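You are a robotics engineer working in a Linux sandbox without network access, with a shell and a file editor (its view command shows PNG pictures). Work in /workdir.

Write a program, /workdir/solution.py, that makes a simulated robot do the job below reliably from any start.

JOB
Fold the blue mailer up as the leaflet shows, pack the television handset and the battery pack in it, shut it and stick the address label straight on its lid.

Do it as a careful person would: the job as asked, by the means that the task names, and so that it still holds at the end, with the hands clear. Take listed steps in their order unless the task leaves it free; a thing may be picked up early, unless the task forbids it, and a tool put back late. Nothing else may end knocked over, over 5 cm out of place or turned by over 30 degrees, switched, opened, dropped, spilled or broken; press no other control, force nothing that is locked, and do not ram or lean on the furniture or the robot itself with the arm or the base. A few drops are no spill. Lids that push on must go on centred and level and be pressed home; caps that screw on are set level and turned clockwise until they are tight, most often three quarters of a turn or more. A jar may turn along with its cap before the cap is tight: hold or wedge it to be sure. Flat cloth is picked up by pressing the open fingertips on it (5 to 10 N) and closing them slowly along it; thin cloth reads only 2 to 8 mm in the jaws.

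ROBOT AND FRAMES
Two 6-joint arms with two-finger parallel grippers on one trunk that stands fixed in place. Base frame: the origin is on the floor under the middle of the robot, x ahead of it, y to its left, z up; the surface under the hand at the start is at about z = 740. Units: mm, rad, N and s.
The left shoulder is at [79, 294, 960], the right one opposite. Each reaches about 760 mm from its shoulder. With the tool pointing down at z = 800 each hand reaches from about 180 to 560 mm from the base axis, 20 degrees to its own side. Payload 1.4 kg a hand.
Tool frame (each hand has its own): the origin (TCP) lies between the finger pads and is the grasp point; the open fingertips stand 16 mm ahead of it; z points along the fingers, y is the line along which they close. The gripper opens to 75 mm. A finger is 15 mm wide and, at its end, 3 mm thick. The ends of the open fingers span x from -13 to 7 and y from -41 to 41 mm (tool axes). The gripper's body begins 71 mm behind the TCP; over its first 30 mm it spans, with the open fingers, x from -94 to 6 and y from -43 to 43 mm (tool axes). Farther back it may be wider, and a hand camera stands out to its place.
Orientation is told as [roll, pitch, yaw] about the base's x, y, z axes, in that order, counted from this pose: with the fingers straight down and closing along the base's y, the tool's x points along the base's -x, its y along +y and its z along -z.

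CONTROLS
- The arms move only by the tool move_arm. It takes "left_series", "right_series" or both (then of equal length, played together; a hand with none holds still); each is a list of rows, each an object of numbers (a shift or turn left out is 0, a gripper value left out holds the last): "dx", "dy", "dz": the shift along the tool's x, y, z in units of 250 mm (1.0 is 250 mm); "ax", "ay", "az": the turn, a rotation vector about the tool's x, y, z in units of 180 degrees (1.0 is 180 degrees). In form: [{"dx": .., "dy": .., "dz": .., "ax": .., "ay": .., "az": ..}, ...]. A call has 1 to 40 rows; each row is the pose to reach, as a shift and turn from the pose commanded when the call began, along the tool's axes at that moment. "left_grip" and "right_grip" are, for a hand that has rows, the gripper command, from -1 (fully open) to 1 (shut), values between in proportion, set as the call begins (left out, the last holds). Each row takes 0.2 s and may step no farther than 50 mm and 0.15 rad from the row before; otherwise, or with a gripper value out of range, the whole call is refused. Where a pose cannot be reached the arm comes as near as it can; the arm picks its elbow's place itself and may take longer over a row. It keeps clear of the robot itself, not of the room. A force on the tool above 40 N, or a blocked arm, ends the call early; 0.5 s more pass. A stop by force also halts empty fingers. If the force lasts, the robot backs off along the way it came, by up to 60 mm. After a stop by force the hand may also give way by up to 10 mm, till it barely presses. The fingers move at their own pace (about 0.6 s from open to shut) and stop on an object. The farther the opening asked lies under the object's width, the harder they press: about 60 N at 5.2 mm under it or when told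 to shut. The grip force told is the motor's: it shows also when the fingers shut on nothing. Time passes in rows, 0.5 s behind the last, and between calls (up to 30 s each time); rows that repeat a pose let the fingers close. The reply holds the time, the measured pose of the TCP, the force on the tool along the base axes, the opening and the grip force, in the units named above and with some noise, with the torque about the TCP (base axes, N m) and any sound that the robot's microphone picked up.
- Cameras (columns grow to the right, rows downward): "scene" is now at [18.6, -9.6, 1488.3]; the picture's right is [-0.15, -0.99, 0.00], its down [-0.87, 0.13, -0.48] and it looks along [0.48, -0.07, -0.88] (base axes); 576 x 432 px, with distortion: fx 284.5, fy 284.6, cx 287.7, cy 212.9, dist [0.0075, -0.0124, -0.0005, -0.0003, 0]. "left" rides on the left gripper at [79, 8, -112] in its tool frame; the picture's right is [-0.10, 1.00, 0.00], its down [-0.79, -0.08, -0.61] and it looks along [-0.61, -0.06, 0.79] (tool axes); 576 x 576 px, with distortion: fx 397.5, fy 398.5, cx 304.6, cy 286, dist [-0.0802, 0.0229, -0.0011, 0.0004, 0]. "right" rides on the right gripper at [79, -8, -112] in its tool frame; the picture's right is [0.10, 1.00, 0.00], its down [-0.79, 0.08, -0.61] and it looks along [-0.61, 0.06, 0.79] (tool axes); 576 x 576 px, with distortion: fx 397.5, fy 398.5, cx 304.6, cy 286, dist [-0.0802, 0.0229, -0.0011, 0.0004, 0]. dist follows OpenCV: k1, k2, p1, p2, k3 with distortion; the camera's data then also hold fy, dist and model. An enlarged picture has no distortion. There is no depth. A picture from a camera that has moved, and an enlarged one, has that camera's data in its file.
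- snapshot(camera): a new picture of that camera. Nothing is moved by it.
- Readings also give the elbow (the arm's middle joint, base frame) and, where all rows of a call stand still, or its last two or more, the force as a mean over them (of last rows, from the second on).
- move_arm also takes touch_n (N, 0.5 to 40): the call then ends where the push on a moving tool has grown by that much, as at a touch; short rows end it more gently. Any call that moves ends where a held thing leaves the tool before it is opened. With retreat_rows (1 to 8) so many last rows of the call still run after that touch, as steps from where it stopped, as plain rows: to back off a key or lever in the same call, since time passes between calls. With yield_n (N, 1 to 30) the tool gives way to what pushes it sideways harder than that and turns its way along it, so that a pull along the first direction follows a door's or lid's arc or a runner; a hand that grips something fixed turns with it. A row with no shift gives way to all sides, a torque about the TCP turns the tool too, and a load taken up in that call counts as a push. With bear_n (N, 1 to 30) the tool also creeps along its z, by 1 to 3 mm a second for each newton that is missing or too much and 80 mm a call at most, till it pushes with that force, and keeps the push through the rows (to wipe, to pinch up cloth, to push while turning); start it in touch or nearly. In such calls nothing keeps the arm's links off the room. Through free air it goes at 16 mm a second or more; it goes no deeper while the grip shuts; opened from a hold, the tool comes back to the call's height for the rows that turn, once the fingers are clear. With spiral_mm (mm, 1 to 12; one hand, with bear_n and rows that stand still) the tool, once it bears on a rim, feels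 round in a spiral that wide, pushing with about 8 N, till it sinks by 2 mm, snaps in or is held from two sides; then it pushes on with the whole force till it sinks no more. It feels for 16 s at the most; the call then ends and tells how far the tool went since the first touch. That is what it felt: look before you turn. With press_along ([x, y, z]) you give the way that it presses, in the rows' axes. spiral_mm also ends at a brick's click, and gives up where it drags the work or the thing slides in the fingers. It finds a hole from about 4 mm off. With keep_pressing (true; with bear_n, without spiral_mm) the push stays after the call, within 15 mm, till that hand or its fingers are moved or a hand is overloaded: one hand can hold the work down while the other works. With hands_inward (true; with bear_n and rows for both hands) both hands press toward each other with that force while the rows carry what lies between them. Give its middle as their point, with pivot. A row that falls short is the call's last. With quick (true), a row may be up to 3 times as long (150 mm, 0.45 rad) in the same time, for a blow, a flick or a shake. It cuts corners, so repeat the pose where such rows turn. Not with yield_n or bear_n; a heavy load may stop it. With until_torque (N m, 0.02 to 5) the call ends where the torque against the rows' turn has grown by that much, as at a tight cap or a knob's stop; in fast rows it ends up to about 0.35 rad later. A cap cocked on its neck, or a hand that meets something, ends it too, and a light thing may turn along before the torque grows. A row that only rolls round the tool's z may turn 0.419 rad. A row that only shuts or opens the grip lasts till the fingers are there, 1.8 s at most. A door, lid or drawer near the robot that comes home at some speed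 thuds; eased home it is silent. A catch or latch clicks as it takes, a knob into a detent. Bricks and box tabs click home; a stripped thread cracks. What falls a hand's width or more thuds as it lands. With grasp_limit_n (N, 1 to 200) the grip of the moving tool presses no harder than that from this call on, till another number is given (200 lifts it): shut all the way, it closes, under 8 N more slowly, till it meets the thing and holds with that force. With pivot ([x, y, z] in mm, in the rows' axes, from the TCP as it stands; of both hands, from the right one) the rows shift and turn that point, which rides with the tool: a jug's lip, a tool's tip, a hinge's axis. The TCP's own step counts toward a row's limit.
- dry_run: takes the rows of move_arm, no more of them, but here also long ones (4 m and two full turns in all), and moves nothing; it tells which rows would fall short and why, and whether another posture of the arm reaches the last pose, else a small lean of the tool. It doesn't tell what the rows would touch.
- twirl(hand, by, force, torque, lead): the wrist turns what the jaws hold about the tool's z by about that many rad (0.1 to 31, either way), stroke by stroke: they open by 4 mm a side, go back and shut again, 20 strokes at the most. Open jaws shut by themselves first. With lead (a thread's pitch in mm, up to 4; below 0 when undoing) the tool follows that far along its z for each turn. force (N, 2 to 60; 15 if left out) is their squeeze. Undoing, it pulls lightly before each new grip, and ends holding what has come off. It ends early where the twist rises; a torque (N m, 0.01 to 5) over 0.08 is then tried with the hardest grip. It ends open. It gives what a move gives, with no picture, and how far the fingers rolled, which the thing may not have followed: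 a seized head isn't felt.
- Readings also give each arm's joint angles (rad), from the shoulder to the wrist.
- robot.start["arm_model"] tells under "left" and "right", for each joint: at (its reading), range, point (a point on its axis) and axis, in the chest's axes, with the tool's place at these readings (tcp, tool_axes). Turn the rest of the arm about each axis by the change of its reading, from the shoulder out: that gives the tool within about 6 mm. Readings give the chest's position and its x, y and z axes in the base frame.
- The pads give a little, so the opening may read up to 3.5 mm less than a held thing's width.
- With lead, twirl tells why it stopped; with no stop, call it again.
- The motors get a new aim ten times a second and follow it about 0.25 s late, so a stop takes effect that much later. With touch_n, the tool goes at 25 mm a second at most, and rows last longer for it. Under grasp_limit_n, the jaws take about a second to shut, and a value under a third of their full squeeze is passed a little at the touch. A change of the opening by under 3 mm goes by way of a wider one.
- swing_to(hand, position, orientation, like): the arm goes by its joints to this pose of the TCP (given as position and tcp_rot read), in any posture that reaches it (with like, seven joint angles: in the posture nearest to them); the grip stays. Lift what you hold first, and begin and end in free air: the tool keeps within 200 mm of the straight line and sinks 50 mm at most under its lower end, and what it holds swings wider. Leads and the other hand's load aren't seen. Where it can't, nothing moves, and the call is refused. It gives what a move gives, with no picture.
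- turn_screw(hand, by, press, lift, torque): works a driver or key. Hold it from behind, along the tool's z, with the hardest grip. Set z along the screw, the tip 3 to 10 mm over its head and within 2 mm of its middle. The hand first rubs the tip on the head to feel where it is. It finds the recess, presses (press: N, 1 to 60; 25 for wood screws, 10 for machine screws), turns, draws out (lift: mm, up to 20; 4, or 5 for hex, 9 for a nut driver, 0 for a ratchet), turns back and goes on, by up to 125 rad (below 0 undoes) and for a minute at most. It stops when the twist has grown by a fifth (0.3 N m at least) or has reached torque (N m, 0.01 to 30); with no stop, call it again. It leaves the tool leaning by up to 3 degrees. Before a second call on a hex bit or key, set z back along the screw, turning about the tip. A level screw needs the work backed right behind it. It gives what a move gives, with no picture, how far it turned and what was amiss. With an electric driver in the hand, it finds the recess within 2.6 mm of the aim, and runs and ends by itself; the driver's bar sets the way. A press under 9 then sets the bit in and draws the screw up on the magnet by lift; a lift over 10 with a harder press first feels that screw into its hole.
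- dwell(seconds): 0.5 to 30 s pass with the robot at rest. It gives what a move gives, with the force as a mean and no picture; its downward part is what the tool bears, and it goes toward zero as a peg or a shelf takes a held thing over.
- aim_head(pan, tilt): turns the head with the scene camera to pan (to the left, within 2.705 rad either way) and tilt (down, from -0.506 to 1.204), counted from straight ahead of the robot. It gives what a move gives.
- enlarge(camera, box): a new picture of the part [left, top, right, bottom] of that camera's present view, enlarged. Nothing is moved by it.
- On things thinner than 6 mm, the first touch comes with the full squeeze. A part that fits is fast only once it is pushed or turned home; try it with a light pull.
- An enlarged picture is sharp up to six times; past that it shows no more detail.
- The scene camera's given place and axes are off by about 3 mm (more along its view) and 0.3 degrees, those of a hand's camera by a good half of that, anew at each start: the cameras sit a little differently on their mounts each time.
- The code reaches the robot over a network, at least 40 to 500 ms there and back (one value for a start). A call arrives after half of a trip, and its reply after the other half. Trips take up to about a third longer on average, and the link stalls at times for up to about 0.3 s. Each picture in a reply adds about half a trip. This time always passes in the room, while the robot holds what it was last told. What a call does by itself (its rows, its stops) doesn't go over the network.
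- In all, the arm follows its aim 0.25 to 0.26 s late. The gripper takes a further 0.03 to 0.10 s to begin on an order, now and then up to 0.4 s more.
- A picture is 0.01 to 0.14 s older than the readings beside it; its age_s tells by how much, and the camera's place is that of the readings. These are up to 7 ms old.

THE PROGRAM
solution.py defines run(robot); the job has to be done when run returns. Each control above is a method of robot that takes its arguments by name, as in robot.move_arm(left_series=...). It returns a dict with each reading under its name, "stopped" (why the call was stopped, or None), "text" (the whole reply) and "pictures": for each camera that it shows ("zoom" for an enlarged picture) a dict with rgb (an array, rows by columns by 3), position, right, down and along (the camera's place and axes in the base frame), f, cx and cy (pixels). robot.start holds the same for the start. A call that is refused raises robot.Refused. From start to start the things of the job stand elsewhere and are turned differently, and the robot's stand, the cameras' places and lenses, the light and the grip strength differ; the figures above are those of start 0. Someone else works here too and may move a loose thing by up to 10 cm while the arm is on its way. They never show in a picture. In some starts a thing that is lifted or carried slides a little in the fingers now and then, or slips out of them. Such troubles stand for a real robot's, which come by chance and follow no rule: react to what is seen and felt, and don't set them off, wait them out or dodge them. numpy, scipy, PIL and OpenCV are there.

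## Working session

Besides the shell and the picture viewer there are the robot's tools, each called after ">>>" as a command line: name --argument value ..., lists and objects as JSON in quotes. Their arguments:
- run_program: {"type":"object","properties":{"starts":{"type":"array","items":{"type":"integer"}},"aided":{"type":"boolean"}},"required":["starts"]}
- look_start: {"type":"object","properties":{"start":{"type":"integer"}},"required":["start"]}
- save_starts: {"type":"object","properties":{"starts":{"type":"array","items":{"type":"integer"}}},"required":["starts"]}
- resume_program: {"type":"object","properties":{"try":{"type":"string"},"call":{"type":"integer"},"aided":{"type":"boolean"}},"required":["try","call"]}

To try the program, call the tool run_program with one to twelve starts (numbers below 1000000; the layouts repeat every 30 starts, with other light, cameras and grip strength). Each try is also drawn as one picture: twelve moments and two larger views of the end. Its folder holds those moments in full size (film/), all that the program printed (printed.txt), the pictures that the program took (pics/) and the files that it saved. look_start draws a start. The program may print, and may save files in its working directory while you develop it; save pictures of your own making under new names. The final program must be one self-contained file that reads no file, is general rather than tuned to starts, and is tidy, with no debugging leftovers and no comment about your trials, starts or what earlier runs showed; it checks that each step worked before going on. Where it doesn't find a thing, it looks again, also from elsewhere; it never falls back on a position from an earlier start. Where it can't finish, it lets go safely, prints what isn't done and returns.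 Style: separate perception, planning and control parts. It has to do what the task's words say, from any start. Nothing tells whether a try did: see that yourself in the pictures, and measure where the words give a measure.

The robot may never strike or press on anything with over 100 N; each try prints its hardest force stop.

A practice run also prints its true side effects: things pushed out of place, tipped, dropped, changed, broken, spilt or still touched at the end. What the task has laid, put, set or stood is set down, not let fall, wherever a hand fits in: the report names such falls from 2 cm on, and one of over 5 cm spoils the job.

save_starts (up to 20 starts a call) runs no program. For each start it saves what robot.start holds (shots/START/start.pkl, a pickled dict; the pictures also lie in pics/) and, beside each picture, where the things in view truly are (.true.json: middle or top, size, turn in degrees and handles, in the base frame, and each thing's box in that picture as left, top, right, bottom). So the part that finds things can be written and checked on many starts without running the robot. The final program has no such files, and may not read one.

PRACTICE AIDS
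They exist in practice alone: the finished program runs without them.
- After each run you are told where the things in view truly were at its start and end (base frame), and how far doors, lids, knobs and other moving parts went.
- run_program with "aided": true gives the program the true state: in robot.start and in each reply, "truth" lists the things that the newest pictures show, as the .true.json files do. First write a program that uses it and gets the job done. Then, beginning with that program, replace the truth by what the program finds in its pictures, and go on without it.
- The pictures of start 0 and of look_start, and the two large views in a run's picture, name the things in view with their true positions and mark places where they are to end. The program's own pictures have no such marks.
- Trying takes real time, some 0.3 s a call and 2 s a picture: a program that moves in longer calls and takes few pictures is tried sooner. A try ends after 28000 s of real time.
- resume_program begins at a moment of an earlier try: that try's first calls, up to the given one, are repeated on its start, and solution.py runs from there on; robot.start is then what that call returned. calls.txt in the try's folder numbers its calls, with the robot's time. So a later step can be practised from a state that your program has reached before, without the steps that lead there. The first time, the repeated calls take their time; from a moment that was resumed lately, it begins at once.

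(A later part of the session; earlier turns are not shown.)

```bash
cd /workdir; cat dev/dev.py dev/aided.py dev/r14.py dev/h.py dev/sheet.py dev/build.py
```

```text
# ---- development helpers (never part of the final file) ----
import os, pickle, time
np.set_printoptions(precision=1, suppress=True, linewidth=200)
TRUTHNAME = {'front': 'front wall', 'back': 'back wall', 'lid': 'lid', 'flap': 'tuck flap'}
SHORT = {'front': 'F', 'back': 'B', 'lid': 'L', 'flap': 'T'}
for s_, w_ in ((1, 'right'), (-1, 'left')):
    for k_, t_, a_ in (('front ear', 'front ear', 'fe'), ('back ear', 'back ear', 'be'), ('wing', 'lid wing', 'w'), ('outer', 'outer wall', 'o'), ('top', 'wall top', 't'), ('inner', 'inner wall', 'i')):
        TRUTHNAME[k_, s_] = w_ + ' ' + t_; SHORT[k_, s_] = w_[0].upper() + a_
DEV = {'n': 0, 'truth': {}, 'file': None, 'place': None, 'tag': '', 'echo': False}
def log(*a):
    line = ' '.join(str(x) for x in a)
    if DEV['echo']: print(line); return
    if DEV['file'] is None: DEV['file'] = open('log.txt', 'w')
    DEV['file'].write(line + '\n'); DEV['file'].flush()
def take_truth(reply):
    for t in reply.get('truth') or []: DEV['truth'][t['name']] = dict(t, n=DEV['n'])
def true_angles():
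    return {k: DEV['truth'].get('blue mailer ' + n, {'now': 0.0})['now'] for k, n in TRUTHNAME.items()}
def true_place(name='blue mailer'):
    t = DEV['truth'][name]; return Place(t['centre'][0], t['centre'][1], t['yaw'])
def angle_text(A): return ' '.join(f'{SHORT[k]}={a:.0f}' + '?' * (DEV['truth'].get('blue mailer ' + TRUTHNAME[k], {}).get('n', 0) < DEV['n'] - DEV.get('age', 0)) for k, a in A.items() if abs(a) > 1.5)
def truth_text():
    if 'blue mailer' not in DEV['truth']: return ''
    p = true_place(); return f"box({p.x:.0f},{p.y:.0f},{p.yaw:.0f},t{DEV['truth']['blue mailer'].get('tilt')}) " + angle_text(true_angles())
def trace(body, name, reply):
    import sys
    DEV['n'] += 1; take_truth(reply)
    f = sys._getframe(2); names = []
    while f and len(names) < 2:
        if f.f_code.co_name not in ('go', 'call', 'wait', '<lambda>', '<listcomp>', '<dictcomp>', 'move'): names.append(f.f_code.co_name)
        f = f.f_back
    o = f"[{DEV['n']}] {'<'.join(names)}"
    if 'left_position' in reply:
        P = DEV['place'] or Place(0, 0, 0); o += f" t={reply['t']:.0f}"
        for h in body.hands.values():
            if np.linalg.norm(h.read_tcp - getattr(h, 'logged', 0)) > 1.5 or abs(h.gap - getattr(h, 'lgap', 0)) > 1.5:
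                o += f" |{h.name[0]}{P.local(h.point()).round().astype(int)} P{(h.push() @ P.axes).round(1)} g{h.gap:.0f}"+(f" plan{P.local(h.way.point+h.way.axes@(TIP-h.way.at)).round().astype(int)}{(h.way.force@P.axes).round().astype(int)}" if DEV.get('plan') else ''); h.logged = h.read_tcp; h.lgap = h.gap
        for line in reply['text'].split('\n'):
            if line and not line.startswith(('t:', 'left_', 'right_', 'chest', 'head', 'left joints', 'right joints', 'stops so far')): o += '\n      > ' + line[:200]
    quiet = DEV.get('quiet') and any(q in names[0] for q in DEV['quiet']) and '>' not in o
    if reply.get('truth') and not quiet:
        now = truth_text().split(); o += ' ' + ' '.join(x for x in now if x not in DEV.get('last', ()) and x[-1] != '?'); DEV['last'] = [x.rstrip('?') for x in now]
    if type(body.robot).__name__ == 'Sim': o += '   ' + body.robot.contacts()
    if not quiet: log(o.rstrip())
def guarded(f):
    def run(robot):
        import traceback
        t0 = time.time(); take_truth(robot.start)
        try: f(robot)
        except Exception as e: log(traceback.format_exc()); print('EXC', repr(e)[:150])
        log('real time', round(time.time() - t0))
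    return run
def enc(x, memo):
    t = type(x)
    if t.__name__ in ('Thing',): return ('@thing', x.name)
    if isinstance(x, tuple) and hasattr(x, '_fields'): return ('@nt', t.__name__, [enc(v, memo) for v in x])
    if t is set: return ('@set', [enc(v, memo) for v in x])
    if t in (list, tuple): return t(enc(v, memo) for v in x)
    if t is dict: return ('@dict', [(enc(k, memo), enc(v, memo)) for k, v in x.items()])
    if globals().get(t.__name__) is t and hasattr(x, '__dict__'):
        if id(x) in memo: return ('@ref', id(x))
        memo[id(x)] = 1
        return ('@obj', t.__name__, id(x), {k: enc(v, memo) for k, v in vars(x).items() if k not in ('robot', 'go') and not (t.__name__ == 'Picture' and k in ('rgb', 'blue', 'green', 'light', 'raw'))})
    return x
def dec(x, memo):
    if type(x) is tuple and x and isinstance(x[0], str):
        if x[0] == '@thing': return [t for t in (HANDSET, BATTERY, LABEL, FEEDER) if t.name == x[1]][0]
        if x[0] == '@nt': return globals()[x[1]](*[dec(v, memo) for v in x[2]])
        if x[0] == '@dict': return {dec(k, memo): dec(v, memo) for k, v in x[1]}
        if x[0] == '@set': return {dec(v, memo) for v in x[1]}
        if x[0] == '@ref': return memo[x[1]]
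        if x[0] == '@obj':
            o = memo[x[2]] = object.__new__(globals()[x[1]]); o.__dict__.update({k: dec(v, memo) for k, v in x[3].items()}); return o
    if type(x) in (list, tuple): return type(x)(dec(v, memo) for v in x)
    return x
def checkpoint(job, name):
    if type(job.body.robot).__name__ == 'Sim': return
    job.body.wait(0.5)
    pickle.dump((enc(job, {}), DEV['n'], DEV['truth']), open(f'ck_{name}.pkl', 'wb')); log(f"=== checkpoint {name} at call {DEV['n']}"); print('ck', name, DEV['n'])
def restore(robot, run, name):
    import glob
    x, DEV['n'], DEV['truth'] = pickle.load(open(glob.glob(f'/workdir/runs/{run}*/ck_{name}.pkl')[0], 'rb'))
    job = dec(x, {}); job.body.robot = robot; job.body.clicks = 0; DEV['job'] = job; job.go = job.body.go; DEV['place'] = job.mailer.place; take_truth(robot.start)
    for h in job.hands.values():
        before = h.read_tcp; h.read(robot.start); log('restored', h.name, h.read_tcp - before)
    return job
BALLS=np.array([[93, 1, -121, 8], [89, 0, -35, 6], [-20, -16, -60, 17], [24, -106, -93, -6], [-44, -3, -216, 43], [-152, -44, -94, -6], [-114, 85, -103, -10], [-148, -5, -29, -31], [-118, -8, -197, 25], [-118, 0, -165, 32], [-80, -30, -28, 2], [18, 6, -155, 19], [-56, -27, -180, 14], [-173, -79, -72, -14], [-96, 16, -75, 8], [-32, 5, -176, 31], [-54, -4, -30, 10], [-88, -47, -76, 4]],float); BLINK=[5, 5, 5, 5, 5, 5, 5, 5, 4, 4, 5, 2, 4, 2, 5, 5, 5, 5]
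def link_frames(arm,q):
    total,shift,out=np.eye(3),np.zeros(3),[]
    for point,axis,angle in zip(arm.points,arm.axes,q-arm.home):
        step=rotation(axis*angle); shift=shift+total@(point-step@point); total=total@step
        M=np.eye(4); M[:3,:3]=total; M[:3,3]=shift; out.append(M)
    return np.array(out)
def balls(arm,q,cache={}):
    key=arm.points[0,1]>0
    if key not in cache:
        T=np.eye(4); T[:3,3],T[:3,:3]=arm.pose(np.zeros(6)); cache[key]=np.linalg.inv(link_frames(arm,np.zeros(6)))@T
    M=(link_frames(arm,q)@cache[key])[BLINK]; return np.einsum('kij,kj->ki',M[:,:3,:3],BALLS[:,:3])+M[:,:3,3]
def arms_gap(a,b):
    D=np.linalg.norm(a[:,None]-b[None],axis=2)-BALLS[:,3][:,None]-BALLS[:,3][None]; i,j=np.unravel_index(D.argmin(),D.shape)
    return D.min(),f'{BLINK[i]}{BALLS[i,:3].astype(int).tolist()}>{BLINK[j]}{BALLS[j,:3].astype(int).tolist()}'.replace(' ','')
def check_rows(body,rows):
    worst={}; q={s:h.arm.solve(h.told.tcp,h.told.axes,h.told.goal)[0] for s,h in body.hands.items()}
    for i in range(0,len(next(iter(rows.values())))):
        for s in rows:
            r=rows[s][i]; h=body.hands[s]; q[s]=h.arm.solve(r.tcp,r.axes,q[s])[0]
            for k,x in((h.name+' trunk',trunk_gap(r.tcp,r.axes)+8),(h.name+' joint',np.degrees(np.minimum(q[s]-h.arm.low,h.arm.high-q[s]).min())*4)):
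                if x<worst.get(k,(8,))[0]: worst[k]=(round(x),i)
        x,w=arms_gap(*(balls(body.hands[s].arm,q[s]) for s in(LEFT,RIGHT)))
        if x<worst.get('arms',(8,))[0]: worst['arms']=(round(x),i,w)
    if worst: log('   NEAR',worst)
from copy import deepcopy
def biased(j,name='blue mailer'):
    t=true_place(name); b=getattr(j,'bias',(0,0,0)); return Place(t.x+b[0],t.y+b[1],t.yaw+b[2])
def save_look(j,pictures,kind,**more):
    DEV['looks']=DEV.get('looks',0)+1
    P=[dict(png=cv2.imencode('.png',p.raw['rgb'])[1],data={k:v for k,v in p.raw.items() if k!='rgb'},position=p.position,axes=p.axes) for p in pictures]
    pickle.dump(dict(pictures=P,truth=deepcopy(DEV['truth']),n=DEV['n'],bias=getattr(j,'bias',None),hands={s:(h.pose(),h.gap) for s,h in j.hands.items()},**more),open(f"{kind}_{DEV['n']:04d}.pkl",'wb'))
_init=Picture.__init__
def _pinit(self,data): _init(self,data); self.raw=data
Picture.__init__=_pinit
def aided_look(self, expected={}):
    if type(self.body.robot).__name__ == 'Sim':
        self.body.call('snapshot', camera='scene'); self.mailer = Mailer(true_place(), true_angles()); DEV['place'] = self.mailer.place; return
    sides=self.withdraw(); m=self.mailer; n0=DEV['n']
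    pts=np.vstack([folded(A,k,q) for A in(m.angles,{**m.angles,**expected}) for k in PANELS for q in PANELS[k].outline])
    pts=np.vstack([pts+d for d in((30,30,0),(-30,-30,0))])
    pictures=[self.eyes.scene(m.place.world(pts))]+[self.eyes.hand(s) for s in sides]
    save_look(self,pictures,'look',prior=(vars(m.place),dict(m.angles)),expected=expected,holder=self.holder,n0=n0)
    self.mailer=Mailer(biased(self),true_angles()); DEV['place']=self.mailer.place; DEV['age']=DEV['n']-n0; log('##',truth_text()); DEV['age']=0
Job.look = aided_look
_find=find_thing
def find_thing(picture,thing,near=None):
    got=_find(picture,thing,near); j=DEV['job']; t=biased(j,thing.name) if thing.name in DEV['truth'] else None
    if t and thing is LABEL: t.yaw-=90
    save_look(j,[picture],'thing',thing=thing.name,near=near and vars(near))
    log('   found',thing.name,'near' if near else '',got and t and vec(got.x-t.x,got.y-t.y,wrap(got.yaw-t.yaw,180)))
    if got is None and near and t: return replace(t,yaw=180+wrap(t.yaw,180))
    return got
def set_bias(j):
    t=true_place(); p=j.mailer.place; j.bias=(p.x-t.x,p.y-t.y,wrap(p.yaw-t.yaw)); log('bias',vec(*j.bias))
def things(j):
    for n in('television handset','battery pack','address label'):
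        t=DEV['truth'].get(n)
        if t: log('   ',n,j.mailer.place.local(vec(*t['centre'])).round(),round(wrap(t['yaw']-j.mailer.place.yaw)),t.get('tilt'),'age',DEV['n']-t['n'])
QUIET=('scene','hand','park','checkpoint','bear','withdraw','calibrate','reach','lift_off','locate','take','slide','grip_tray','release_tray','let_go','lay_aside','twist_ear','fold_wing','fold_flap','grip_wing','release_wing','wait','crease')
def after(j,step):
    if 'pack' in step.name: things(j)
    if 'slide' not in step.name: checkpoint(j,str(DEV['n']+1))
def label(j):
    l=j.locate(LABEL); grasp,place=j.choose_label_grasp(l); log('label',grasp,place)
    if not j.lies_at(place,25,6): j.turn_box(place); j.look()
    j.go({RIGHT:[on_label(l,grasp)[0].moved(UP*50)]},{RIGHT:OPEN},step=45,free=True); l=j.locate_closely(LABEL,l)
    j.take_label(l,grasp); j.eyes.hand(RIGHT); j.lay_label(grasp); j.look(); things(j); j.rub_label(LABEL_SPOT); j.look(); things(j)
def rest(j):
    for c in(j.next_fold,j.next_packing,j.next_shutting): j.work_through(c)
    label(j); j.park()
@guarded
def run(robot):
    DEV['quiet']=QUIET; DEV['after']=after
    j=DEV['job']=Job(robot); log(time.ctime()); j.prepare(); set_bias(j); things(j); log(truth_text()); checkpoint(j,'flat'); log(time.ctime())
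    rest(j)
import glob
open('/tmp/all.py','w').write(''.join(open(f).read() for f in sorted(glob.glob('/workdir/src/*.py'))))
for f_ in ['/tmp/all.py','/workdir/dev/dev.py','/workdir/dev/sim.py','/workdir/dev/aided.py']: exec(compile(open(f_).read(),f_,'exec'))
from PIL import Image,ImageDraw
DEV['echo']=True
ITEMS=[('television handset',(136,42,18),Place(380,380,30),.11,(30,30,30)),('battery pack',(60,45,16),Place(520,360,10),.08,(230,200,30))]
def film(sim,calls=None,n=12,eye=(-250,-420,330),at=(0,20,50),cols=4,size=(380,300),f=560,out='/workdir/pics/s.png',place=None,times=None):
    F=[x for x in sim.frames if calls is None or calls[0]<=x[1]<=calls[1]]; P=place or sim.place()[0]; ims=[]
    for i in (np.linspace(0,len(F)-1,n).round().astype(int) if times is None else [np.argmin([abs(x[0]-t) for x in F]) for t in times]):
        im=Image.fromarray(sim.draw(P.world(eye),P.world(at),size,f,F[i][2])); ImageDraw.Draw(im).text((3,3),f'[{F[i][1]}] {F[i][0]:.1f}',fill=(200,0,0),font_size=14); ims.append(np.array(im))
    while len(ims)%cols: ims.append(ims[0]*0)
    Image.fromarray(np.vstack([np.hstack(ims[k:k+cols]) for k in range(0,len(ims),cols)])).save(out)
class Eyes:
    def __init__(s,body): pass
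def keep(sim,j,name):
    pickle.dump((sim.save(),{s:(tuple(h.told[:4]),vars(h.told.way),h.sag) for s,h in j.hands.items()}),open(f'/tmp/state_{name}.pkl','wb'))
def back(sim,j,name):
    st,H=pickle.load(open(f'/tmp/state_{name}.pkl','rb')); sim.load(st); r=sim.reply()
    for s,h in j.hands.items(): h.read(r); h.told=Row(*H[s][0],Way(**H[s][1])); h.sag=H[s][2]
    j.look()
exec(open('/workdir/dev/clear.py').read())
DEV['quiet']=('park','aided_look','reach','bear')
class Kin(Sim):
    """no physics: the arms stand where they are told, less the push"""
    def run(s,T,path):
        for h in s.arms:
            if path and h in path: s.qc[h]=path[h][-1]
            s.d.qpos[s.jq[h]]=s.qc[h] if not hasattr(s,'job') else s.goal.get(h,s.qc[h])
        mujoco.mj_kinematics(s.m,s.d)
def kin(place,angles,items=()):
    sim=Kin(place,items); j=Job(sim); sim.job=j; sim.goal={}; rows0=j.body._rows
    def rows(ways):
        r=rows0(ways)
        for s in r: sim.goal[HAND_NAME[s]]=r[s][-1].goal
        return r
    j.body._rows=rows; j.park(gaps={1:0,-1:0}); sim.set_angles(angles); j.look(); return sim,j
Kin.__name__='Sim'
def scan(tag,angles,f,places):
    """plan a step without physics at several places; print the worst margins"""
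    global log
    old=log; out=[]
    for P in places:
        near={}
        def log(*a):
            if str(a[0]).strip()=='NEAR':
                for k,v in a[1].items():
                    if v[0]<near.get(k,(99,))[0]: near[k]=v
        try: sim,j=kin(Place(*P),angles); f(j); r=''
        except Setback as e: r=str(e)[4:]
        out.append(f"{P}: {r} "+' '.join(f'{k}={v[0]}'+(' '+v[2] if len(v)>2 else '') for k,v in near.items()))
    log=old; print(tag,' | '.join(out))
import sys,glob
from PIL import Image,ImageDraw
def sheet(files,out,cols=3,w=576):
    ims=[Image.open(f).convert('RGB') for f in files]
    ims=[i.resize((w,int(i.height*w/i.width)),Image.LANCZOS) for i in ims]
    h=max(i.height for i in ims); rows=(len(ims)+cols-1)//cols
    W=Image.new('RGB',(w*min(cols,len(ims)),h*rows))
    for k,(i,f) in enumerate(zip(ims,files)):
        ImageDraw.Draw(i).text((3,3),f.split('/')[-1][:-4],fill=(255,0,0),font_size=14); W.paste(i,((k%cols)*w,(k//cols)*h))
    W.save(out)
if __name__=='__main__':
    run=sorted(glob.glob('/workdir/runs/'+sys.argv[1]+'*'))[-1]
    cols=int(sys.argv[2]); w=int(sys.argv[3]); fs=[]
    for p in sys.argv[4:]: fs+=sorted(glob.glob(run+'/'+(p if '/' in p else 'pics/'+p)+'*.png'))
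    sheet(fs,'/workdir/pics/s.png',cols,w); print(run,len(fs))
"""python3 dev/build.py [extra dev files...] -> solution.py ; 'final' strips development lines"""
import sys,glob,re
src=''.join(open(f).read() for f in sorted(glob.glob('/workdir/src/*.py')))
if sys.argv[1:]==['final']:
    src=''.join(l for l in src.splitlines(True) if not l.rstrip().endswith('# DEV'))
else:
    src+=open('/workdir/dev/dev.py').read()+''.join('\n'+open(f).read() for f in sys.argv[1:])
compile(src,'solution.py','exec'); open('/workdir/solution.py','w').write(src); print(len(src.splitlines()),'lines')
```

```bash
cd /workdir; grep -n "" runs/082_start7/log.txt | sed -n '1,200p' | cut -c1-230 | sed -n '28,95p'
```

```text
28:## box(305,64,-90,t0) B=45? Rw=26
29:=== checkpoint 102 at call 102
30:--- slide the blank (call 102)
31:[105] slide<shift_to t=168 |r[126  40   3] P[ -1.5  10.8 -23.2] g0 |l[-134   14    2] P[ -0.9  10.7 -25.8] g0
32:      > stopped in row 7 (left hand): the force on the tool passed its limit at 40 N (the readings are from after the stop); the commanded pose is now the measured one box(345,69,-88,t0)
33:!!! setback stopped in row 7 (left hand): the force on the tool passed its limit at 40 N (the readings are from after the stop); the commanded pose is now the measured one
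34:[106] insist<recover t=170 |r[126  39   3] P[ 0.2 -0.2  0.6] g14 |l[-133   20    2] P[-0.2 -0.8  0.7] g0 box(347,68,-87,t0)
35:[107] insist<recover t=172 |r[154  33 130] P[ 0.4 -0.7  1.9] g14 B=41
36:[108] insist<recover t=174 |l[-133   21    2] P[ 0.  -0.1  0.4] g14
37:[109] insist<recover t=176 |l[-158   15  132] P[-0.  -0.3  0.7] g14 Rw=25
38:## box(347,68,-87,t0) B=41? Rw=25?
39:--- slide the blank (call 113)
40:[116] slide<shift_to t=189 |r[134  -2   3] P[ -1.5   9.9 -22. ] g0 |l[-131   -5    1] P[ -0.1   9.8 -22.9] g0
41:      > stopped in row 5 (left hand): the force on the tool passed its limit at 40 N (the readings are from after the stop); the commanded pose is now the measured one box(360,70,-86,t0)
42:!!! setback stopped in row 5 (left hand): the force on the tool passed its limit at 40 N (the readings are from after the stop); the commanded pose is now the measured one
43:[117] insist<recover t=190 |r[133   0   4] P[-0.3  0.4 -1.2] g14 |l[-130    0    2] P[-0.2 -0.4 -1. ] g0
44:[118] insist<recover t=192 |r[157  -8 131] P[ 0.   0.4 -0.9] g14 B=40
45:[119] insist<recover t=194 |l[-130    0    2] P[ 0.   0.2 -0.6] g14
46:[120] insist<recover t=196 |l[-157   -7  132] P[ 0.2  0.  -1. ] g14
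47:## box(360,70,-86,t0) B=40? Rw=25?
48:--- slide the blank (call 124)
49:## box(408,76,-86,t0) B=40? Rw=25?
50:--- fold the back wall (call 136)
51:[141] fold_back_wall<work_through t=235 |r[107  32 120] P[ 0.8 -5.3 -6. ] g2 |l[  7 -35  -1] P[  0.4   2.6 -17.3] g0 box(408,75,-86,t0) B=104 L=-17 Rw=20
52:[144] fold_back_wall<work_through t=249 |r[108  69 123] P[ 1.3 -4.5 -0. ] g2 B=89 L=-18 Rw=21
53:## box(408,75,-86,t0) B=56? L=-6? Rw=26
54:=== checkpoint 153 at call 153
55:--- fold the back wall (call 153)
56:[158] fold_back_wall<work_through t=275 |r[107  29 117] P[ 0.4 -4.7 -5.1] g2 |l[ 10 -34  -1] P[  0.3   2.9 -18.4] g0 B=109 L=-25 Rw=20
57:[161] fold_back_wall<work_through t=290 |r[108  66 121] P[ 0.7 -3.7 -0.8] g2 B=93 L=-24 Rw=21
58:## box(408,75,-86,t0) B=59? L=-11? Rw=26
59:=== checkpoint 170 at call 170
60:--- fold the back wall (call 170)
61:[175] fold_back_wall<work_through t=316 |r[107  21 113] P[ 0.3 -4.2 -5.9] g2 |l[  6 -37  -1] P[  0.8   3.8 -20.1] g0 box(409,75,-86,t0) B=120 L=-36 Rw=19
62:[178] fold_back_wall<work_through t=330 |r[108  57 118] P[-0.5 -1.9 -1.1] g2 B=106 L=-40 Rw=20
63:## box(409,75,-86,t0) B=71? L=-26? Rw=22?
64:=== checkpoint 187 at call 187
65:--- fold the back wall (call 187)
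66:[192] fold_back_wall<work_through t=356 |r[106  13 109] P[-0.5 -2.8 -6.1] g2 |l[  9 -34   0] P[  0.2   2.3 -16.7] g0 B=136 L=-56 Rbe=-2 Rw=19
67:[195] fold_back_wall<work_through t=370 |r[107  56 122] P[-0.4 -1.2 -1.4] g2 B=109 L=-43
68:## box(409,76,-86,t0) B=75? L=-31? Rw=22?
69:=== checkpoint 204 at call 204
70:--- fold the back wall (call 204)
71:[209] fold_back_wall<work_through t=396 |r[106  15 105] P[-0.9 -1.7 -4.7] g2 |l[  8 -33  -1] P[  0.2   2.2 -17.3] g0 box(409,76,-86,t0) B=136 L=-57 Rbe=-3 Rw=18
72:[212] fold_back_wall<work_through t=411 |r[107  56 119] P[ 0.1 -1.2 -1. ] g2 B=107 L=-41 Rw=19
73:## box(409,76,-86,t0) B=75? L=-31? Rw=22
74:=== checkpoint 221 at call 221
75:Traceback (most recent call last):
76:  File "solution.py", line 2105, in run
77:    try: f(robot)
78:         ~^^^^^^^
79:  File "solution.py", line 2220, in run
80:    rest(j)
81:    ~~~~^^^
82:  File "solution.py", line 2214, in rest
83:    for c in(j.next_fold,j.next_packing,j.next_shutting): j.work_through(c)
84:                                                          ~~~~~~~~~~~~~~^^^
85:  File "solution.py", line 2013, in work_through
86:    raise Setback(f"could not {step.name}")
87:<run_path>.Setback: could not fold the back wall
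88:
89:real time 656
```

```bash
cd /workdir; ls runs | head -100 | tr '\n' ' '; grep -n "def crease_moment" -A12 runs/043_start19/solution.py; grep -n "def on_wing" -A14 runs/043_start19/solution.py;  grep -n "def fold_back_wall" -A16 runs/043_start19/solution.py; grep -n "def crease(" -A8 runs/043_start19/solution.py; cut -c1-220 runs/043_start19/log.txt | head -50
```

```text
002_start0 003_start0 004_start7 005_start7 006_start2 007_start2 008_start2 008_start7 009_start7 010_start7 011_start7 012_start7 013_start7 014_start7 015_start7 016_start7 017_start7 018_start7 019_start7 020_start7 021_start0 021_start1 021_start11 021_start16 021_start17 021_start18 021_start4 021_start5 021_start8 021_start9 022_start9 023_start15 024_start15 025_start15 026_start15 027_start15 028_start15 029_start15 030_start15 031_start15 032_start15 033_start15 034_start15 035_start15 036_start15 037_start15 038_start19 039_start19 040_start19 041_start19 042_start19 043_start19 044_start19 045_start19 046_start19 047_start19 048_start19 049_start19 050_start19 051_start19 052_start19 053_start19 054_start19 055_start19 056_start19 057_start19 058_start19 059_start19 060_start19 061_start19 062_start19 063_start19 064_start19 065_start19 066_start19 067_start19 068_start19 069_start19 070_start19 071_start19 072_start19 073_start19 074_start19 075_start19 076_start19 077_start19 078_start19 079_start19 080_start19 081_start13 081_start18 081_start4 082_start13 082_start18 082_start4 082_start7 668:def crease_moment(name, angle, rest):
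669-    """What a crease pushes back with (N mm); beyond 12 degrees it partly yields."""
670-    rest = max(rest, rest_after(angle))
671-    return CREASE * crease_length(name) * np.radians(max(angle - rest, 0))
672-
673-
674-@dataclass
675-class Mailer:
676-    place: Place
677-    angles: dict
678-
679-    def way(self, point, axes, force=(0, 0, 0), at=TIP, rows=1):
680-        """A way given in the mailer's frame."""
742:def on_wing(mailer, wall, lid=0.0, load=1.0):
743-    """The right fingers shut on the right wing, holding the back wall and the lid at two angles."""
744-    wing = np.interp(wall, (0, 70), (48, 20))
745-    frame, shift = panel_frames({"back": wall, "lid": lid, ("wing", RIGHT): wing})["wing", RIGHT]
746-    axes = frame @ turn(UP, 8) @ tool(-V, 90, -U)
747-    tip = frame @ vec(109, 176, CARD / 2) + shift
748-    moment = crease_moment("back", wall, mailer.angles["back"]) + 1
749-    force = (moment + crease_moment("lid", -lid, -mailer.angles["lid"])) / 61
750-    line = folded({"back": wall}, "back", (tip[0], 54 + moment / force, CARD / 2))
751-    return mailer.way(line, axes, force * load * turn(U, wall) @ UP, TIP + (line - tip) @ axes)
752-
753-
754-def behind_front_wall(mailer, angle, load=1.0):
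755-    """The left fingers behind the front wall, leaning over as it folds and dragging it down."""
756-    share = np.interp(angle, (10, 110), (0, 1))
1292:    def fold_back_wall(self):
1293-        """Take the wall over by the lid's wing; the lid stays upright and so bends back."""
1294-        mailer = self.mailer
1295-        rest, lid = mailer.angles["back"], mailer.angles["lid"]
1296-        self.grip_wing(mailer.way((15, -32, CARD), tool(-U, 22, heading(50))))
1297-        self.go({LEFT: [self.hands[LEFT].way.moved(force=mailer.place.axes @ V * 3 - UP * 18)],
1298-                 RIGHT: [on_wing(mailer, wall, np.interp(wall, (80, WALL_STOP), (lid, -62)))
1299-                        for wall in between(rest, WALL_STOP + 2)]}, step=15)
1300-        self.crease(RIGHT)
1301-        self.go({RIGHT: [on_wing(mailer, 112, -48, 0.4)]}, step=15)
1302-        self.release_wing(86, -33)
1303-
1304-    def shift_to(self, goal):
1305-        """Slide the blank, whose side walls still lie flat, a short way."""
1306-        place = self.mailer.place
1307-        goal = replace(goal, yaw=place.yaw + wrap(goal.yaw - place.yaw))
1308-        self.slide([place, goal], {side: vec(128 * side, -12, CARD) for side in SIDES})
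1140:    def crease(self, side):
1141-        """Hold a fold, easing the push as the crease gives."""
1142-        way = self.hands[side].way
1143-        self.go({side: [way.moved(force=0.84 * way.force, rows=30)]})
1144-        self.body.wait(6)
1145-
1146-    def pry(self, side, name, edge, axes, holder, wanted):
1147-        """Raise a panel that lies flat, stroke by stroke, until it rests at the wanted slope."""
1148-        inward = self.mailer.place.axes @ np.cross(PANELS[name].axis, UP)
restored right [-0.1 -0.2  0.1]
restored left [-0.2 -0.2 -0.8]
[51] stroke<pry t=94 |r[130 176  -2] F[11 -6  2] g0 box(301,71,-89,t0)
[52] stroke<pry t=98 |r[ 86 179  32] F[-2  4  0] g0 Rw=6
[53] stroke<pry t=99 |r[155 176   8] F[-3  6  0] g0
##  box(301,71,-89,t0) Rw=6
[57] stroke<pry t=105 |r[133 177  -2] F[ 9 -5  3] g0 box(301,72,-89,t0)
[58] stroke<pry t=111 |r[107 178  40] F[ 8 -5  3] g0 Rw=64
[59] stroke<pry t=113 |r[158 179  11] F[-2  5  0] g0 Rw=30
##  box(301,72,-89,t0) Rw=30
## wing box(301,72,-89,t0) Rw=30
[67] grip_wing<raise_lid t=127 |r[ 98 182  20] F[ 2 -7  1] g42
[68] grip_wing<raise_lid t=129 |r[ 99 182  20] F[0 6 0] g2 Rw=47
[69] raise_lid<run t=134 |r[107  49 129] F[3 6 2] g2 B=91 L=-9 Rw=20
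[70] raise_lid<run t=140 box(300,72,-89,t0)
[71] raise_lid<run t=141 |r[107  80 125] F[2 0 2] g2 B=71 L=5
[72] release_wing<raise_lid t=143 |r[106 133 102] F[ 1 -5  0] g2 B=47 Rw=28
[73] release_wing<raise_lid t=145 |r[106 133 101] F[ 1 -2  1] g30
[74] release_wing<raise_lid t=146 |r[149 116 121] F[-1  5 -1] g30
## lid0 box(300,72,-89,t0) B=47? Rw=28
[83] slide<shift_to t=164 |r[135 122   2] F[ 0 -3  4] g0 |l[-127  121    2] F[ 0 -2  2] g0 box(407,72,-89,t0)
[84] slide<shift_to t=166 |r[133 115   3] F[-2  4  0] g0 |l[-124  117    3] F[0 3 0] g0 box(404,71,-90,t0)
[85] slide<shift_to t=167 |r[132 103   3] F[-2  2  0] g0 |l[-125  109    3] F[ 0  3 -1] g0 box(399,72,-91,t0)
## lid box(398,72,-91,t0) B=47? Rw=28?
=== checkpoint lid at call 92
[95] grip_wing<fold_back_wall t=187 |r[106 130  98] F[ 2 -6  1] g42 box(398,72,-91,t0) B=41
[96] grip_wing<fold_back_wall t=190 |r[107 131  98] F[ 1 -3  1] g2 B=44 L=2 Rw=30
[97] fold_back_wall<run t=193 |r[110  -2  94] F[ 4  6 15] g2 |l[ 12 -34   0] F[-1 -4 19] g0 B=144 L=-64 Rbe=-19 Rw=19
[98] crease<fold_back_wall t=201 |r[110  -2  91] F[4 4 8] g2 B=149 L=-70 Rbe=-35 Rw=20 Lbe=-35
[99] crease<fold_back_wall t=207 box(398,73,-91,t0) L=-71 Rbe=-38 Lbe=-38
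[100] fold_back_wall<run t=209 |r[110  38 108] F[ 3 -1  2] g2 B=127 L=-66 Rbe=-19 Rw=19
[101] release_wing<fold_back_wall t=211 |r[110  88 117] F[2 0 2] g2 B=87 L=-33
[102] release_wing<fold_back_wall t=213 |r[111  88 117] F[-1  0  0] g30 B=84 L=-34 Rw=23
[103] release_wing<fold_back_wall t=214 |r[155  80 129] F[-1  3 -1] g30
## back box(398,73,-91,t0) B=84? L=-34? Rbe=-19? Rw=23 Lbe=-19?
=== checkpoint back at call 110
   NEAR {'arms': (7, 15, '4[-118,0,-165]>5[-114,85,-103]'), 'left trunk': (2, 22)}
   NEAR {'left trunk': (2, 9)}
[114] stroke<pry t=237 |l[  34 -117    0] F[-2 -6  1] g0
      > left hand out of reach, approached as far as the arm can: row 4 (row 4: the arm would meet the other arm; short by 6.0 mm and 0.017 rad) box(399,73,-91,t0) Lbe=-19
Traceback (most recent call last):
  File "solution.py", line 1434, in run
    try: f(robot)
         ~^^^^^^^
  File "solution.py", line 1523, in run
    j.fold_front_wall()
    ~~~~~~~~~~~~~~~~~^^
  File "solution.py", line 1315, in fold_front_wall
    self.pry(LEFT, "front", FRONT_EDGE, turn(U, -3) @ tool(heading(145)), holder, 17)
    ~~~~~~~~^^^^^^^^^^^^^^^^^^^^^^^^^^^^^^^^^^^^^^^^^^^^^^^^^^^^^^^^^^^^^^^^^^^^^^^^^
```

```bash
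cd /workdir; grep -n "^CREASE" runs/043_start19/solution.py runs/05[0-9]_start19/solution.py runs/06*/solution.py runs/07*/solution.py | cut -c1-120 | awk -F: '{print $1, $3}' | uniq -f1; grep -l "fold_front_wall" runs/*/log.txt | tr '\n' ' '
```

```text
runs/043_start19/solution.py CREASE = 2.3                # spring of a crease
runs/056_start19/solution.py CREASE_GIVES = 15.0         # the angle from which a fresh crease keeps some of its fol
runs/061_start19/solution.py CREASE_MOMENT = 1.1         # N mm for each mm of a crease, once it gives
runs/062_start19/solution.py CREASE_GIVES = 15.0         # the angle from which a fresh crease keeps some of its fol
runs/062_start19/solution.py CREASE_MOMENT = 1.1         # N mm for each mm of a crease, once it gives
runs/063_start19/solution.py CREASE_GIVES = 15.0         # the angle from which a fresh crease keeps some of its fol
runs/063_start19/solution.py CREASE_MOMENT = 1.1         # N mm for each mm of a crease, once it gives
runs/064_start19/solution.py CREASE_GIVES = 15.0         # the angle from which a fresh crease keeps some of its fol
runs/064_start19/solution.py CREASE_MOMENT = 1.1         # N mm for each mm of a crease, once it gives
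runs/065_start19/solution.py CREASE_GIVES = 15.0         # the angle from which a fresh crease keeps some of its fol
runs/065_start19/solution.py CREASE_MOMENT = 1.1         # N mm for each mm of a crease, once it gives
runs/066_start19/solution.py CREASE_GIVES = 15.0         # the angle from which a fresh crease keeps some of its fol
runs/066_start19/solution.py CREASE_MOMENT = 1.1         # N mm for each mm of a crease, once it gives
runs/067_start19/solution.py CREASE_GIVES = 15.0         # the angle from which a fresh crease keeps some of its fol
runs/067_start19/solution.py CREASE_MOMENT = 1.1         # N mm for each mm of a crease, once it gives
runs/068_start19/solution.py CREASE_GIVES = 15.0         # the angle from which a fresh crease keeps some of its fol
runs/068_start19/solution.py CREASE_MOMENT = 1.1         # N mm for each mm of a crease, once it gives
runs/069_start19/solution.py CREASE_GIVES = 15.0         # the angle from which a fresh crease keeps some of its fol
runs/069_start19/solution.py CREASE_MOMENT = 1.1         # N mm for each mm of a crease, once it gives
runs/070_start19/solution.py CREASE_GIVES = 15.0         # the angle from which a fresh crease keeps some of its fol
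runs/070_start19/solution.py CREASE_MOMENT = 1.1         # N mm for each mm of a crease, once it gives
runs/071_start19/solution.py CREASE_GIVES = 15.0         # the angle from which a fresh crease keeps some of its fol
runs/071_start19/solution.py CREASE_MOMENT = 1.1         # N mm for each mm of a crease, once it gives
runs/072_start19/solution.py CREASE_GIVES = 15.0         # the angle from which a fresh crease keeps some of its fol
runs/072_start19/solution.py CREASE_MOMENT = 1.1         # N mm for each mm of a crease, once it gives
runs/073_start19/solution.py CREASE_GIVES = 15.0         # the angle from which a fresh crease keeps some of its fol
runs/073_start19/solution.py CREASE_MOMENT = 1.1         # N mm for each mm of a crease, once it gives
runs/074_start19/solution.py CREASE_GIVES = 15.0         # the angle from which a fresh crease keeps some of its fol
runs/074_start19/solution.py CREASE_MOMENT = 1.1         # N mm for each mm of a crease, once it gives
runs/075_start19/solution.py CREASE_GIVES = 15.0         # the angle from which a fresh crease keeps some of its fol
runs/075_start19/solution.py CREASE_MOMENT = 1.1         # N mm for each mm of a crease, once it gives
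runs/076_start19/solution.py CREASE_GIVES = 15.0         # the angle from which a fresh crease keeps some of its fol
runs/076_start19/solution.py CREASE_MOMENT = 1.1         # N mm for each mm of a crease, once it gives
runs/077_start19/solution.py CREASE_GIVES = 15.0         # the angle from which a fresh crease keeps some of its fol
runs/077_start19/solution.py CREASE_MOMENT = 1.1         # N mm for each mm of a crease, once it gives
runs/078_start19/solution.py CREASE_GIVES = 15.0         # the angle from which a fresh crease keeps some of its fol
runs/078_start19/solution.py CREASE_MOMENT = 1.1         # N mm for each mm of a crease, once it gives
runs/079_start19/solution.py CREASE_GIVES = 15.0         # the angle from which a fresh crease keeps some of its fol
runs/079_start19/solution.py CREASE_MOMENT = 1.1         # N mm for each mm of a crease, once it gives
runs/032_start15/log.txt runs/033_start15/log.txt runs/037_start15/log.txt runs/043_start19/log.txt runs/044_start19/log.txt runs/046_start19/log.txt runs/057_start19/log.txt runs/058_start19/log.txt runs/059_start19/log.txt runs/060_start19/log.txt 
```

```bash
cd /workdir; for s in 4 13 18; do echo == $s; cut -c1-200 runs/082_start$s/log.txt | head -42; done
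```

```text
== 4
Tue Dec 22 12:26:57 2026
[1] prepare<run t=2 |r[ 316 -281  200] P[-0.   0.  -0.1] g75 |l[273  19 202] P[-0.  -0.  -0.1] g75 box(416,-128,134,t0)
calibration {0: 1, 1: 3, -1: 3} [-0.2  0.2  0.3  0.5  0.9 -2.7 -0.1  0.3  0.1  0.5 -0.2  2.6] [ 0.   0.9  0.5 -1.5 -0.9  0.8  0.3  0.6  0.8 -0.4  0.  -0.1 -0.1 -0.   0.2 -0.1  0.   0. ] rms [0.6 0.6 0
   found television handset  [-6.2 -3.2  0. ]
   found battery pack  [-4.8 -3.5 -1. ]
   found television handset near [-8.   2.2 -0.8]
   found television handset near [-8.   1.2 -0.2]
   found battery pack near [-6.2 -2.  -0.8]
   found battery pack near [-6.5  0.   3. ]
[56] slide<square_up t=104 |r[ 37 135   5] P[ -9.   -2.  -22.1] g0 |l[ 47 -92   6] P[16.3  4.6 14.1] g0
      > stopped in row 8 (right hand): the force on the tool passed its limit at 40 N (the readings are from after the stop); the commanded pose is now the measured one box(422,24,176,t0)
Traceback (most recent call last):
  File "solution.py", line 2105, in run
    try: f(robot)
         ~^^^^^^^
  File "solution.py", line 2219, in run
    j=DEV['job']=Job(robot); log(time.ctime()); j.prepare(); set_bias(j); things(j); log(truth_text()); checkpoint(j,'flat'); log(time.ctime())
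                                                ~~~~~~~~~^^
  File "solution.py", line 2053, in prepare
    self.square_up(FLAT_PLACE)
    ~~~~~~~~~~~~~~^^^^^^^^^^^^
  File "solution.py", line 1497, in square_up
    self.slide(path, drag_points(path))
    ~~~~~~~~~~^^^^^^^^^^^^^^^^^^^^^^^^^
  File "solution.py", line 1478, in slide
    self.go({side: track[1:] for side, track in tracks.items()}, step=18)
    ~~~~~~~^^^^^^^^^^^^^^^^^^^^^^^^^^^^^^^^^^^^^^^^^^^^^^^^^^^^^^^^^^^^^^
  File "solution.py", line 1231, in go
    raise (Slip if "left the tool" in reply["stopped"] else Setback)(reply["stopped"])
<run_path>.Setback: stopped in row 8 (right hand): the force on the tool passed its limit at 40 N (the readings are from after the stop); the commanded pose is now the measured one

real time 187
== 13
Tue Dec 22 12:26:58 2026
[1] prepare<run t=1 |r[320 -95 201] P[-0.   0.  -0.1] g75 |l[322 229 200] P[-0.1 -0.   0.1] g75 box(435,5,-38,t0)
calibration {0: 1, 1: 3, -1: 3} [ 0.5  0.2  0.7 -0.3  0.7 -0.4  1.2 -0.2 -0.   1.2  3.1 -0.4] [ 0.2  0.1  0.4 -0.3 -0.2 -0.1  0.5  0.2  1.2  0.2 -0.  -0.1 -0.3  0.2  0.1 -0.1  0.   0.1] rms [0.9 0.4 0
   found television handset  [-5.5  2.2 -0.5]
   found battery pack  [-3.   0.5  0.5]
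   found battery pack near [-4.   2.8  0. ]
   found battery pack near [-3.8  2.  -0.5]
   NEAR {'right trunk': (6, 1)}
   NEAR {'right trunk': (7, 0)}
   NEAR {'arms': (4, 6, '5[-44,-3,-216]>2[-173,-79,-72]')}
calibration {0: 1, 1: 4, -1: 4} [ 0.2  0.1  0.8 -0.   0.8 -0.6  1.2  0.   0.   0.9  3.  -0.4] [ 0.4  0.6  0.2 -0.4 -0.1  0.1  0.7 -0.1  1.   0.1 -0.1 -0.2 -1.1  0.1 -1.1 -0.  -0.1  0.2] rms [1.1 0.6 0
bias [-4.7  1.7 -0.2]
    television handset [-339.  126.    9.] 169 0 age 0
    battery pack [-296.  198.    8.] -92 0 age 0
    address label [362.  98.  75.] -2 0 age 0
box(302,68,-87,t0) 
=== checkpoint flat at call 94
Tue Dec 22 12:31:23 2026
--- raise a wing (call 94)
[98] pry<open_wing t=158 |r[136 170  -3] P[-8.6  0.8 -3.7] g0 |l[-70 165   0] P[  5.1  -0.  -19.3] g0 box(302,68,-87,t0)
[99] pry<open_wing t=163 |r[116 172  41] P[-2.9  0.7 -1.2] g0 |l[-72 165   0] P[  2.   -0.2 -19.1] g0 Rw=56
[100] open_wing<work_through t=165 |r[156 173  25] P[ 0.2 -0.   0.8] g0 Rw=26
## box(302,68,-87,t0) Rw=26?
=== checkpoint 106 at call 106
--- raise the lid (call 106)
[111] raise_lid<work_through t=189 |r[110  56 129] P[-5.9 -3.  -6.2] g2 B=87 L=-6 Rw=22
[112] raise_lid<work_through t=192
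[113] raise_lid<work_through t=194 |r[111  85 124] P[-3.5 -0.7 -1.9] g2 B=68 L=7
## box(302,68,-87,t0) B=43? Rw=26
=== checkpoint 122 at call 122
--- slide the blank (call 122)
[125] slide<shift_to t=216 |r[130  42   2] P[  0.5  10.5 -20.3] g0 |l[-129    6    5] P[  0.1  11.4 -27.2] g0
      > stopped in row 8 (left hand): the force on the tool passed its limit at 40 N (the readings are from after the stop); the commanded pose is now the measured one box(339,71,-83,t0)
!!! setback stopped in row 8 (left hand): the force on the tool passed its limit at 40 N (the readings are from after the stop); the commanded pose is now the measured one
[126] insist<recover t=218 |r[130  42   2] P[ 0.2 -0.5  0.7] g14 |l[-129   10    4] P[-0.  -0.5  0.7] g0
[127] insist<recover t=220 |r[158  34 130] P[ 0.  -0.5  1.1] g14 B=40
[128] insist<recover t=222 |l[-129    5    5] P[-0.1  0.8 -0.7] g14 box(340,71,-83,t0)
[129] insist<recover t=224 |l[-154   15  130] P[ 0.  -0.6  1.9] g14
## box(340,71,-83,t0) B=40? Rw=26?
--- slide the blank (call 133)
## box(429,67,-90,t0) B=40? Rw=26?
--- fold the back wall (call 145)
== 18
Tue Dec 22 12:26:57 2026
[1] prepare<run t=1 |r[ 352 -176  201] P[-0.  -0.1 -0.1] g75 |l[309 121 201] P[-0.1  0.  -0.2] g75 box(432,-78,38,t0)
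calibration {0: 1, 1: 3, -1: 3} [ 0.6  0.   0.2 -0.5  0.4 -2.4  0.4  0.3  0.1 -0.5  1.7 -1.7] [-0.1  0.8  0.7 -1.  -0.1 -0.6  0.7  0.1  0.3  0.   0.  -0.2  0.1  0.5  1.  -0.   0.1  0. ] rms [0.3 0.6 0
   found television handset  [-2.5 -1.5  0.8]
   found battery pack  [-1.  1.  0.]
   found television handset near None
   found television handset near None
   found battery pack near [0.8 1.2 0.2]
   found battery pack near [0.  0.8 0. ]
   NEAR {'arms': (-1, 5, '5[-44,-3,-216]>2[-173,-79,-72]')}
calibration {0: 1, 1: 4, -1: 4} [ 0.4  0.2  0.3 -0.7  0.5 -2.6  0.7  0.3 -0.  -0.4  1.7 -1.4] [ 0.1  0.9  0.6 -1.3  0.1 -0.6  1.  -0.3 -0.5 -0.   0.  -0.2  0.2 -0.1  1.1 -0.1 -0.  -0.1] rms [0.5 0.6 0
bias [ 0.1  1.6 -0.5]
    television handset [-303.   41.    9.] 88 0 age 0
    battery pack [-297.  182.    8.] -92 0 age 0
    address label [435. 162.  75.] 34 0 age 0
box(299,66,-87,t0) 
=== checkpoint flat at call 135
Tue Dec 22 12:33:16 2026
--- raise a wing (call 135)
[139] pry<open_wing t=231 |r[136 169  -1] P[-8.5  1.3 -4.6] g0 |l[-69 164  -1] P[  4.7  -0.2 -18.1] g0 box(299,66,-87,t0)
[140] pry<open_wing t=237 |r[119 169  41] P[-2.9  0.7 -0.8] g0 |l[-71 165  -1] P[  1.8   0.  -18.4] g0 Rw=53
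[141] open_wing<work_through t=238 |r[157 174  26] P[-0.   0.3  0.1] g0 Rw=24
## box(299,66,-87,t0) Rw=24?
=== checkpoint 147 at call 147
--- raise the lid (call 147)
[152] raise_lid<work_through t=262 |r[110  53 127] P[-4.7 -3.5 -4.9] g2 box(299,66,-88,t0) B=90 L=-9 Rw=21
[153] raise_lid<work_through t=265
[154] raise_lid<work_through t=266 |r[110  83 122] P[-3.4 -0.6 -2.2] g2 B=68 L=8
## box(299,66,-88,t0) B=44? Rw=24
=== checkpoint 163 at call 163
--- slide the blank (call 163)
[166] slide<shift_to t=288 |r[129  32   3] P[  0.3  11.1 -21.2] g0 |l[-131    6    4] P[ -0.2  11.2 -25. ] g0
      > stopped in row 8 (left hand): the force on the tool passed its limit at 40 N (the readings are from after the stop); the commanded pose is now the measured one box(332,69,-84,t0)
!!! setback stopped in row 8 (left hand): the force on the tool passed its limit at 40 N (the readings are from after the stop); the commanded pose is now the measured one
[167] insist<recover t=289 |r[129  33   4] P[ 0.  -0.5  0.8] g14 |l[-129   12    3] P[-0.1 -0.7  0.3] g0
[168] insist<recover t=292 |r[155  27 132] P[-0.2 -0.4  0.4] g14 B=41
[169] insist<recover t=293 |l[-130   12    3] P[-0.  -0.  -0.3] g14 box(332,69,-85,t0)
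[170] insist<recover t=295 |l[-155   12  130] P[ 0.1 -0.2  0.8] g14
## box(332,69,-85,t0) B=41? Rw=24?
--- slide the blank (call 174)
[178] slide<shift_to t=310 |r[133  49   3] P[  1.3   7.3 -16.3] g0 |l[-129   26    4] P[ -0.4   9.5 -17.5] g0
      > stopped in row 4 (left hand): the force on the tool passed its limit at 40 N (the readings are from after the stop); the commanded pose is now the measured one box(382,71,-82,t0)
```

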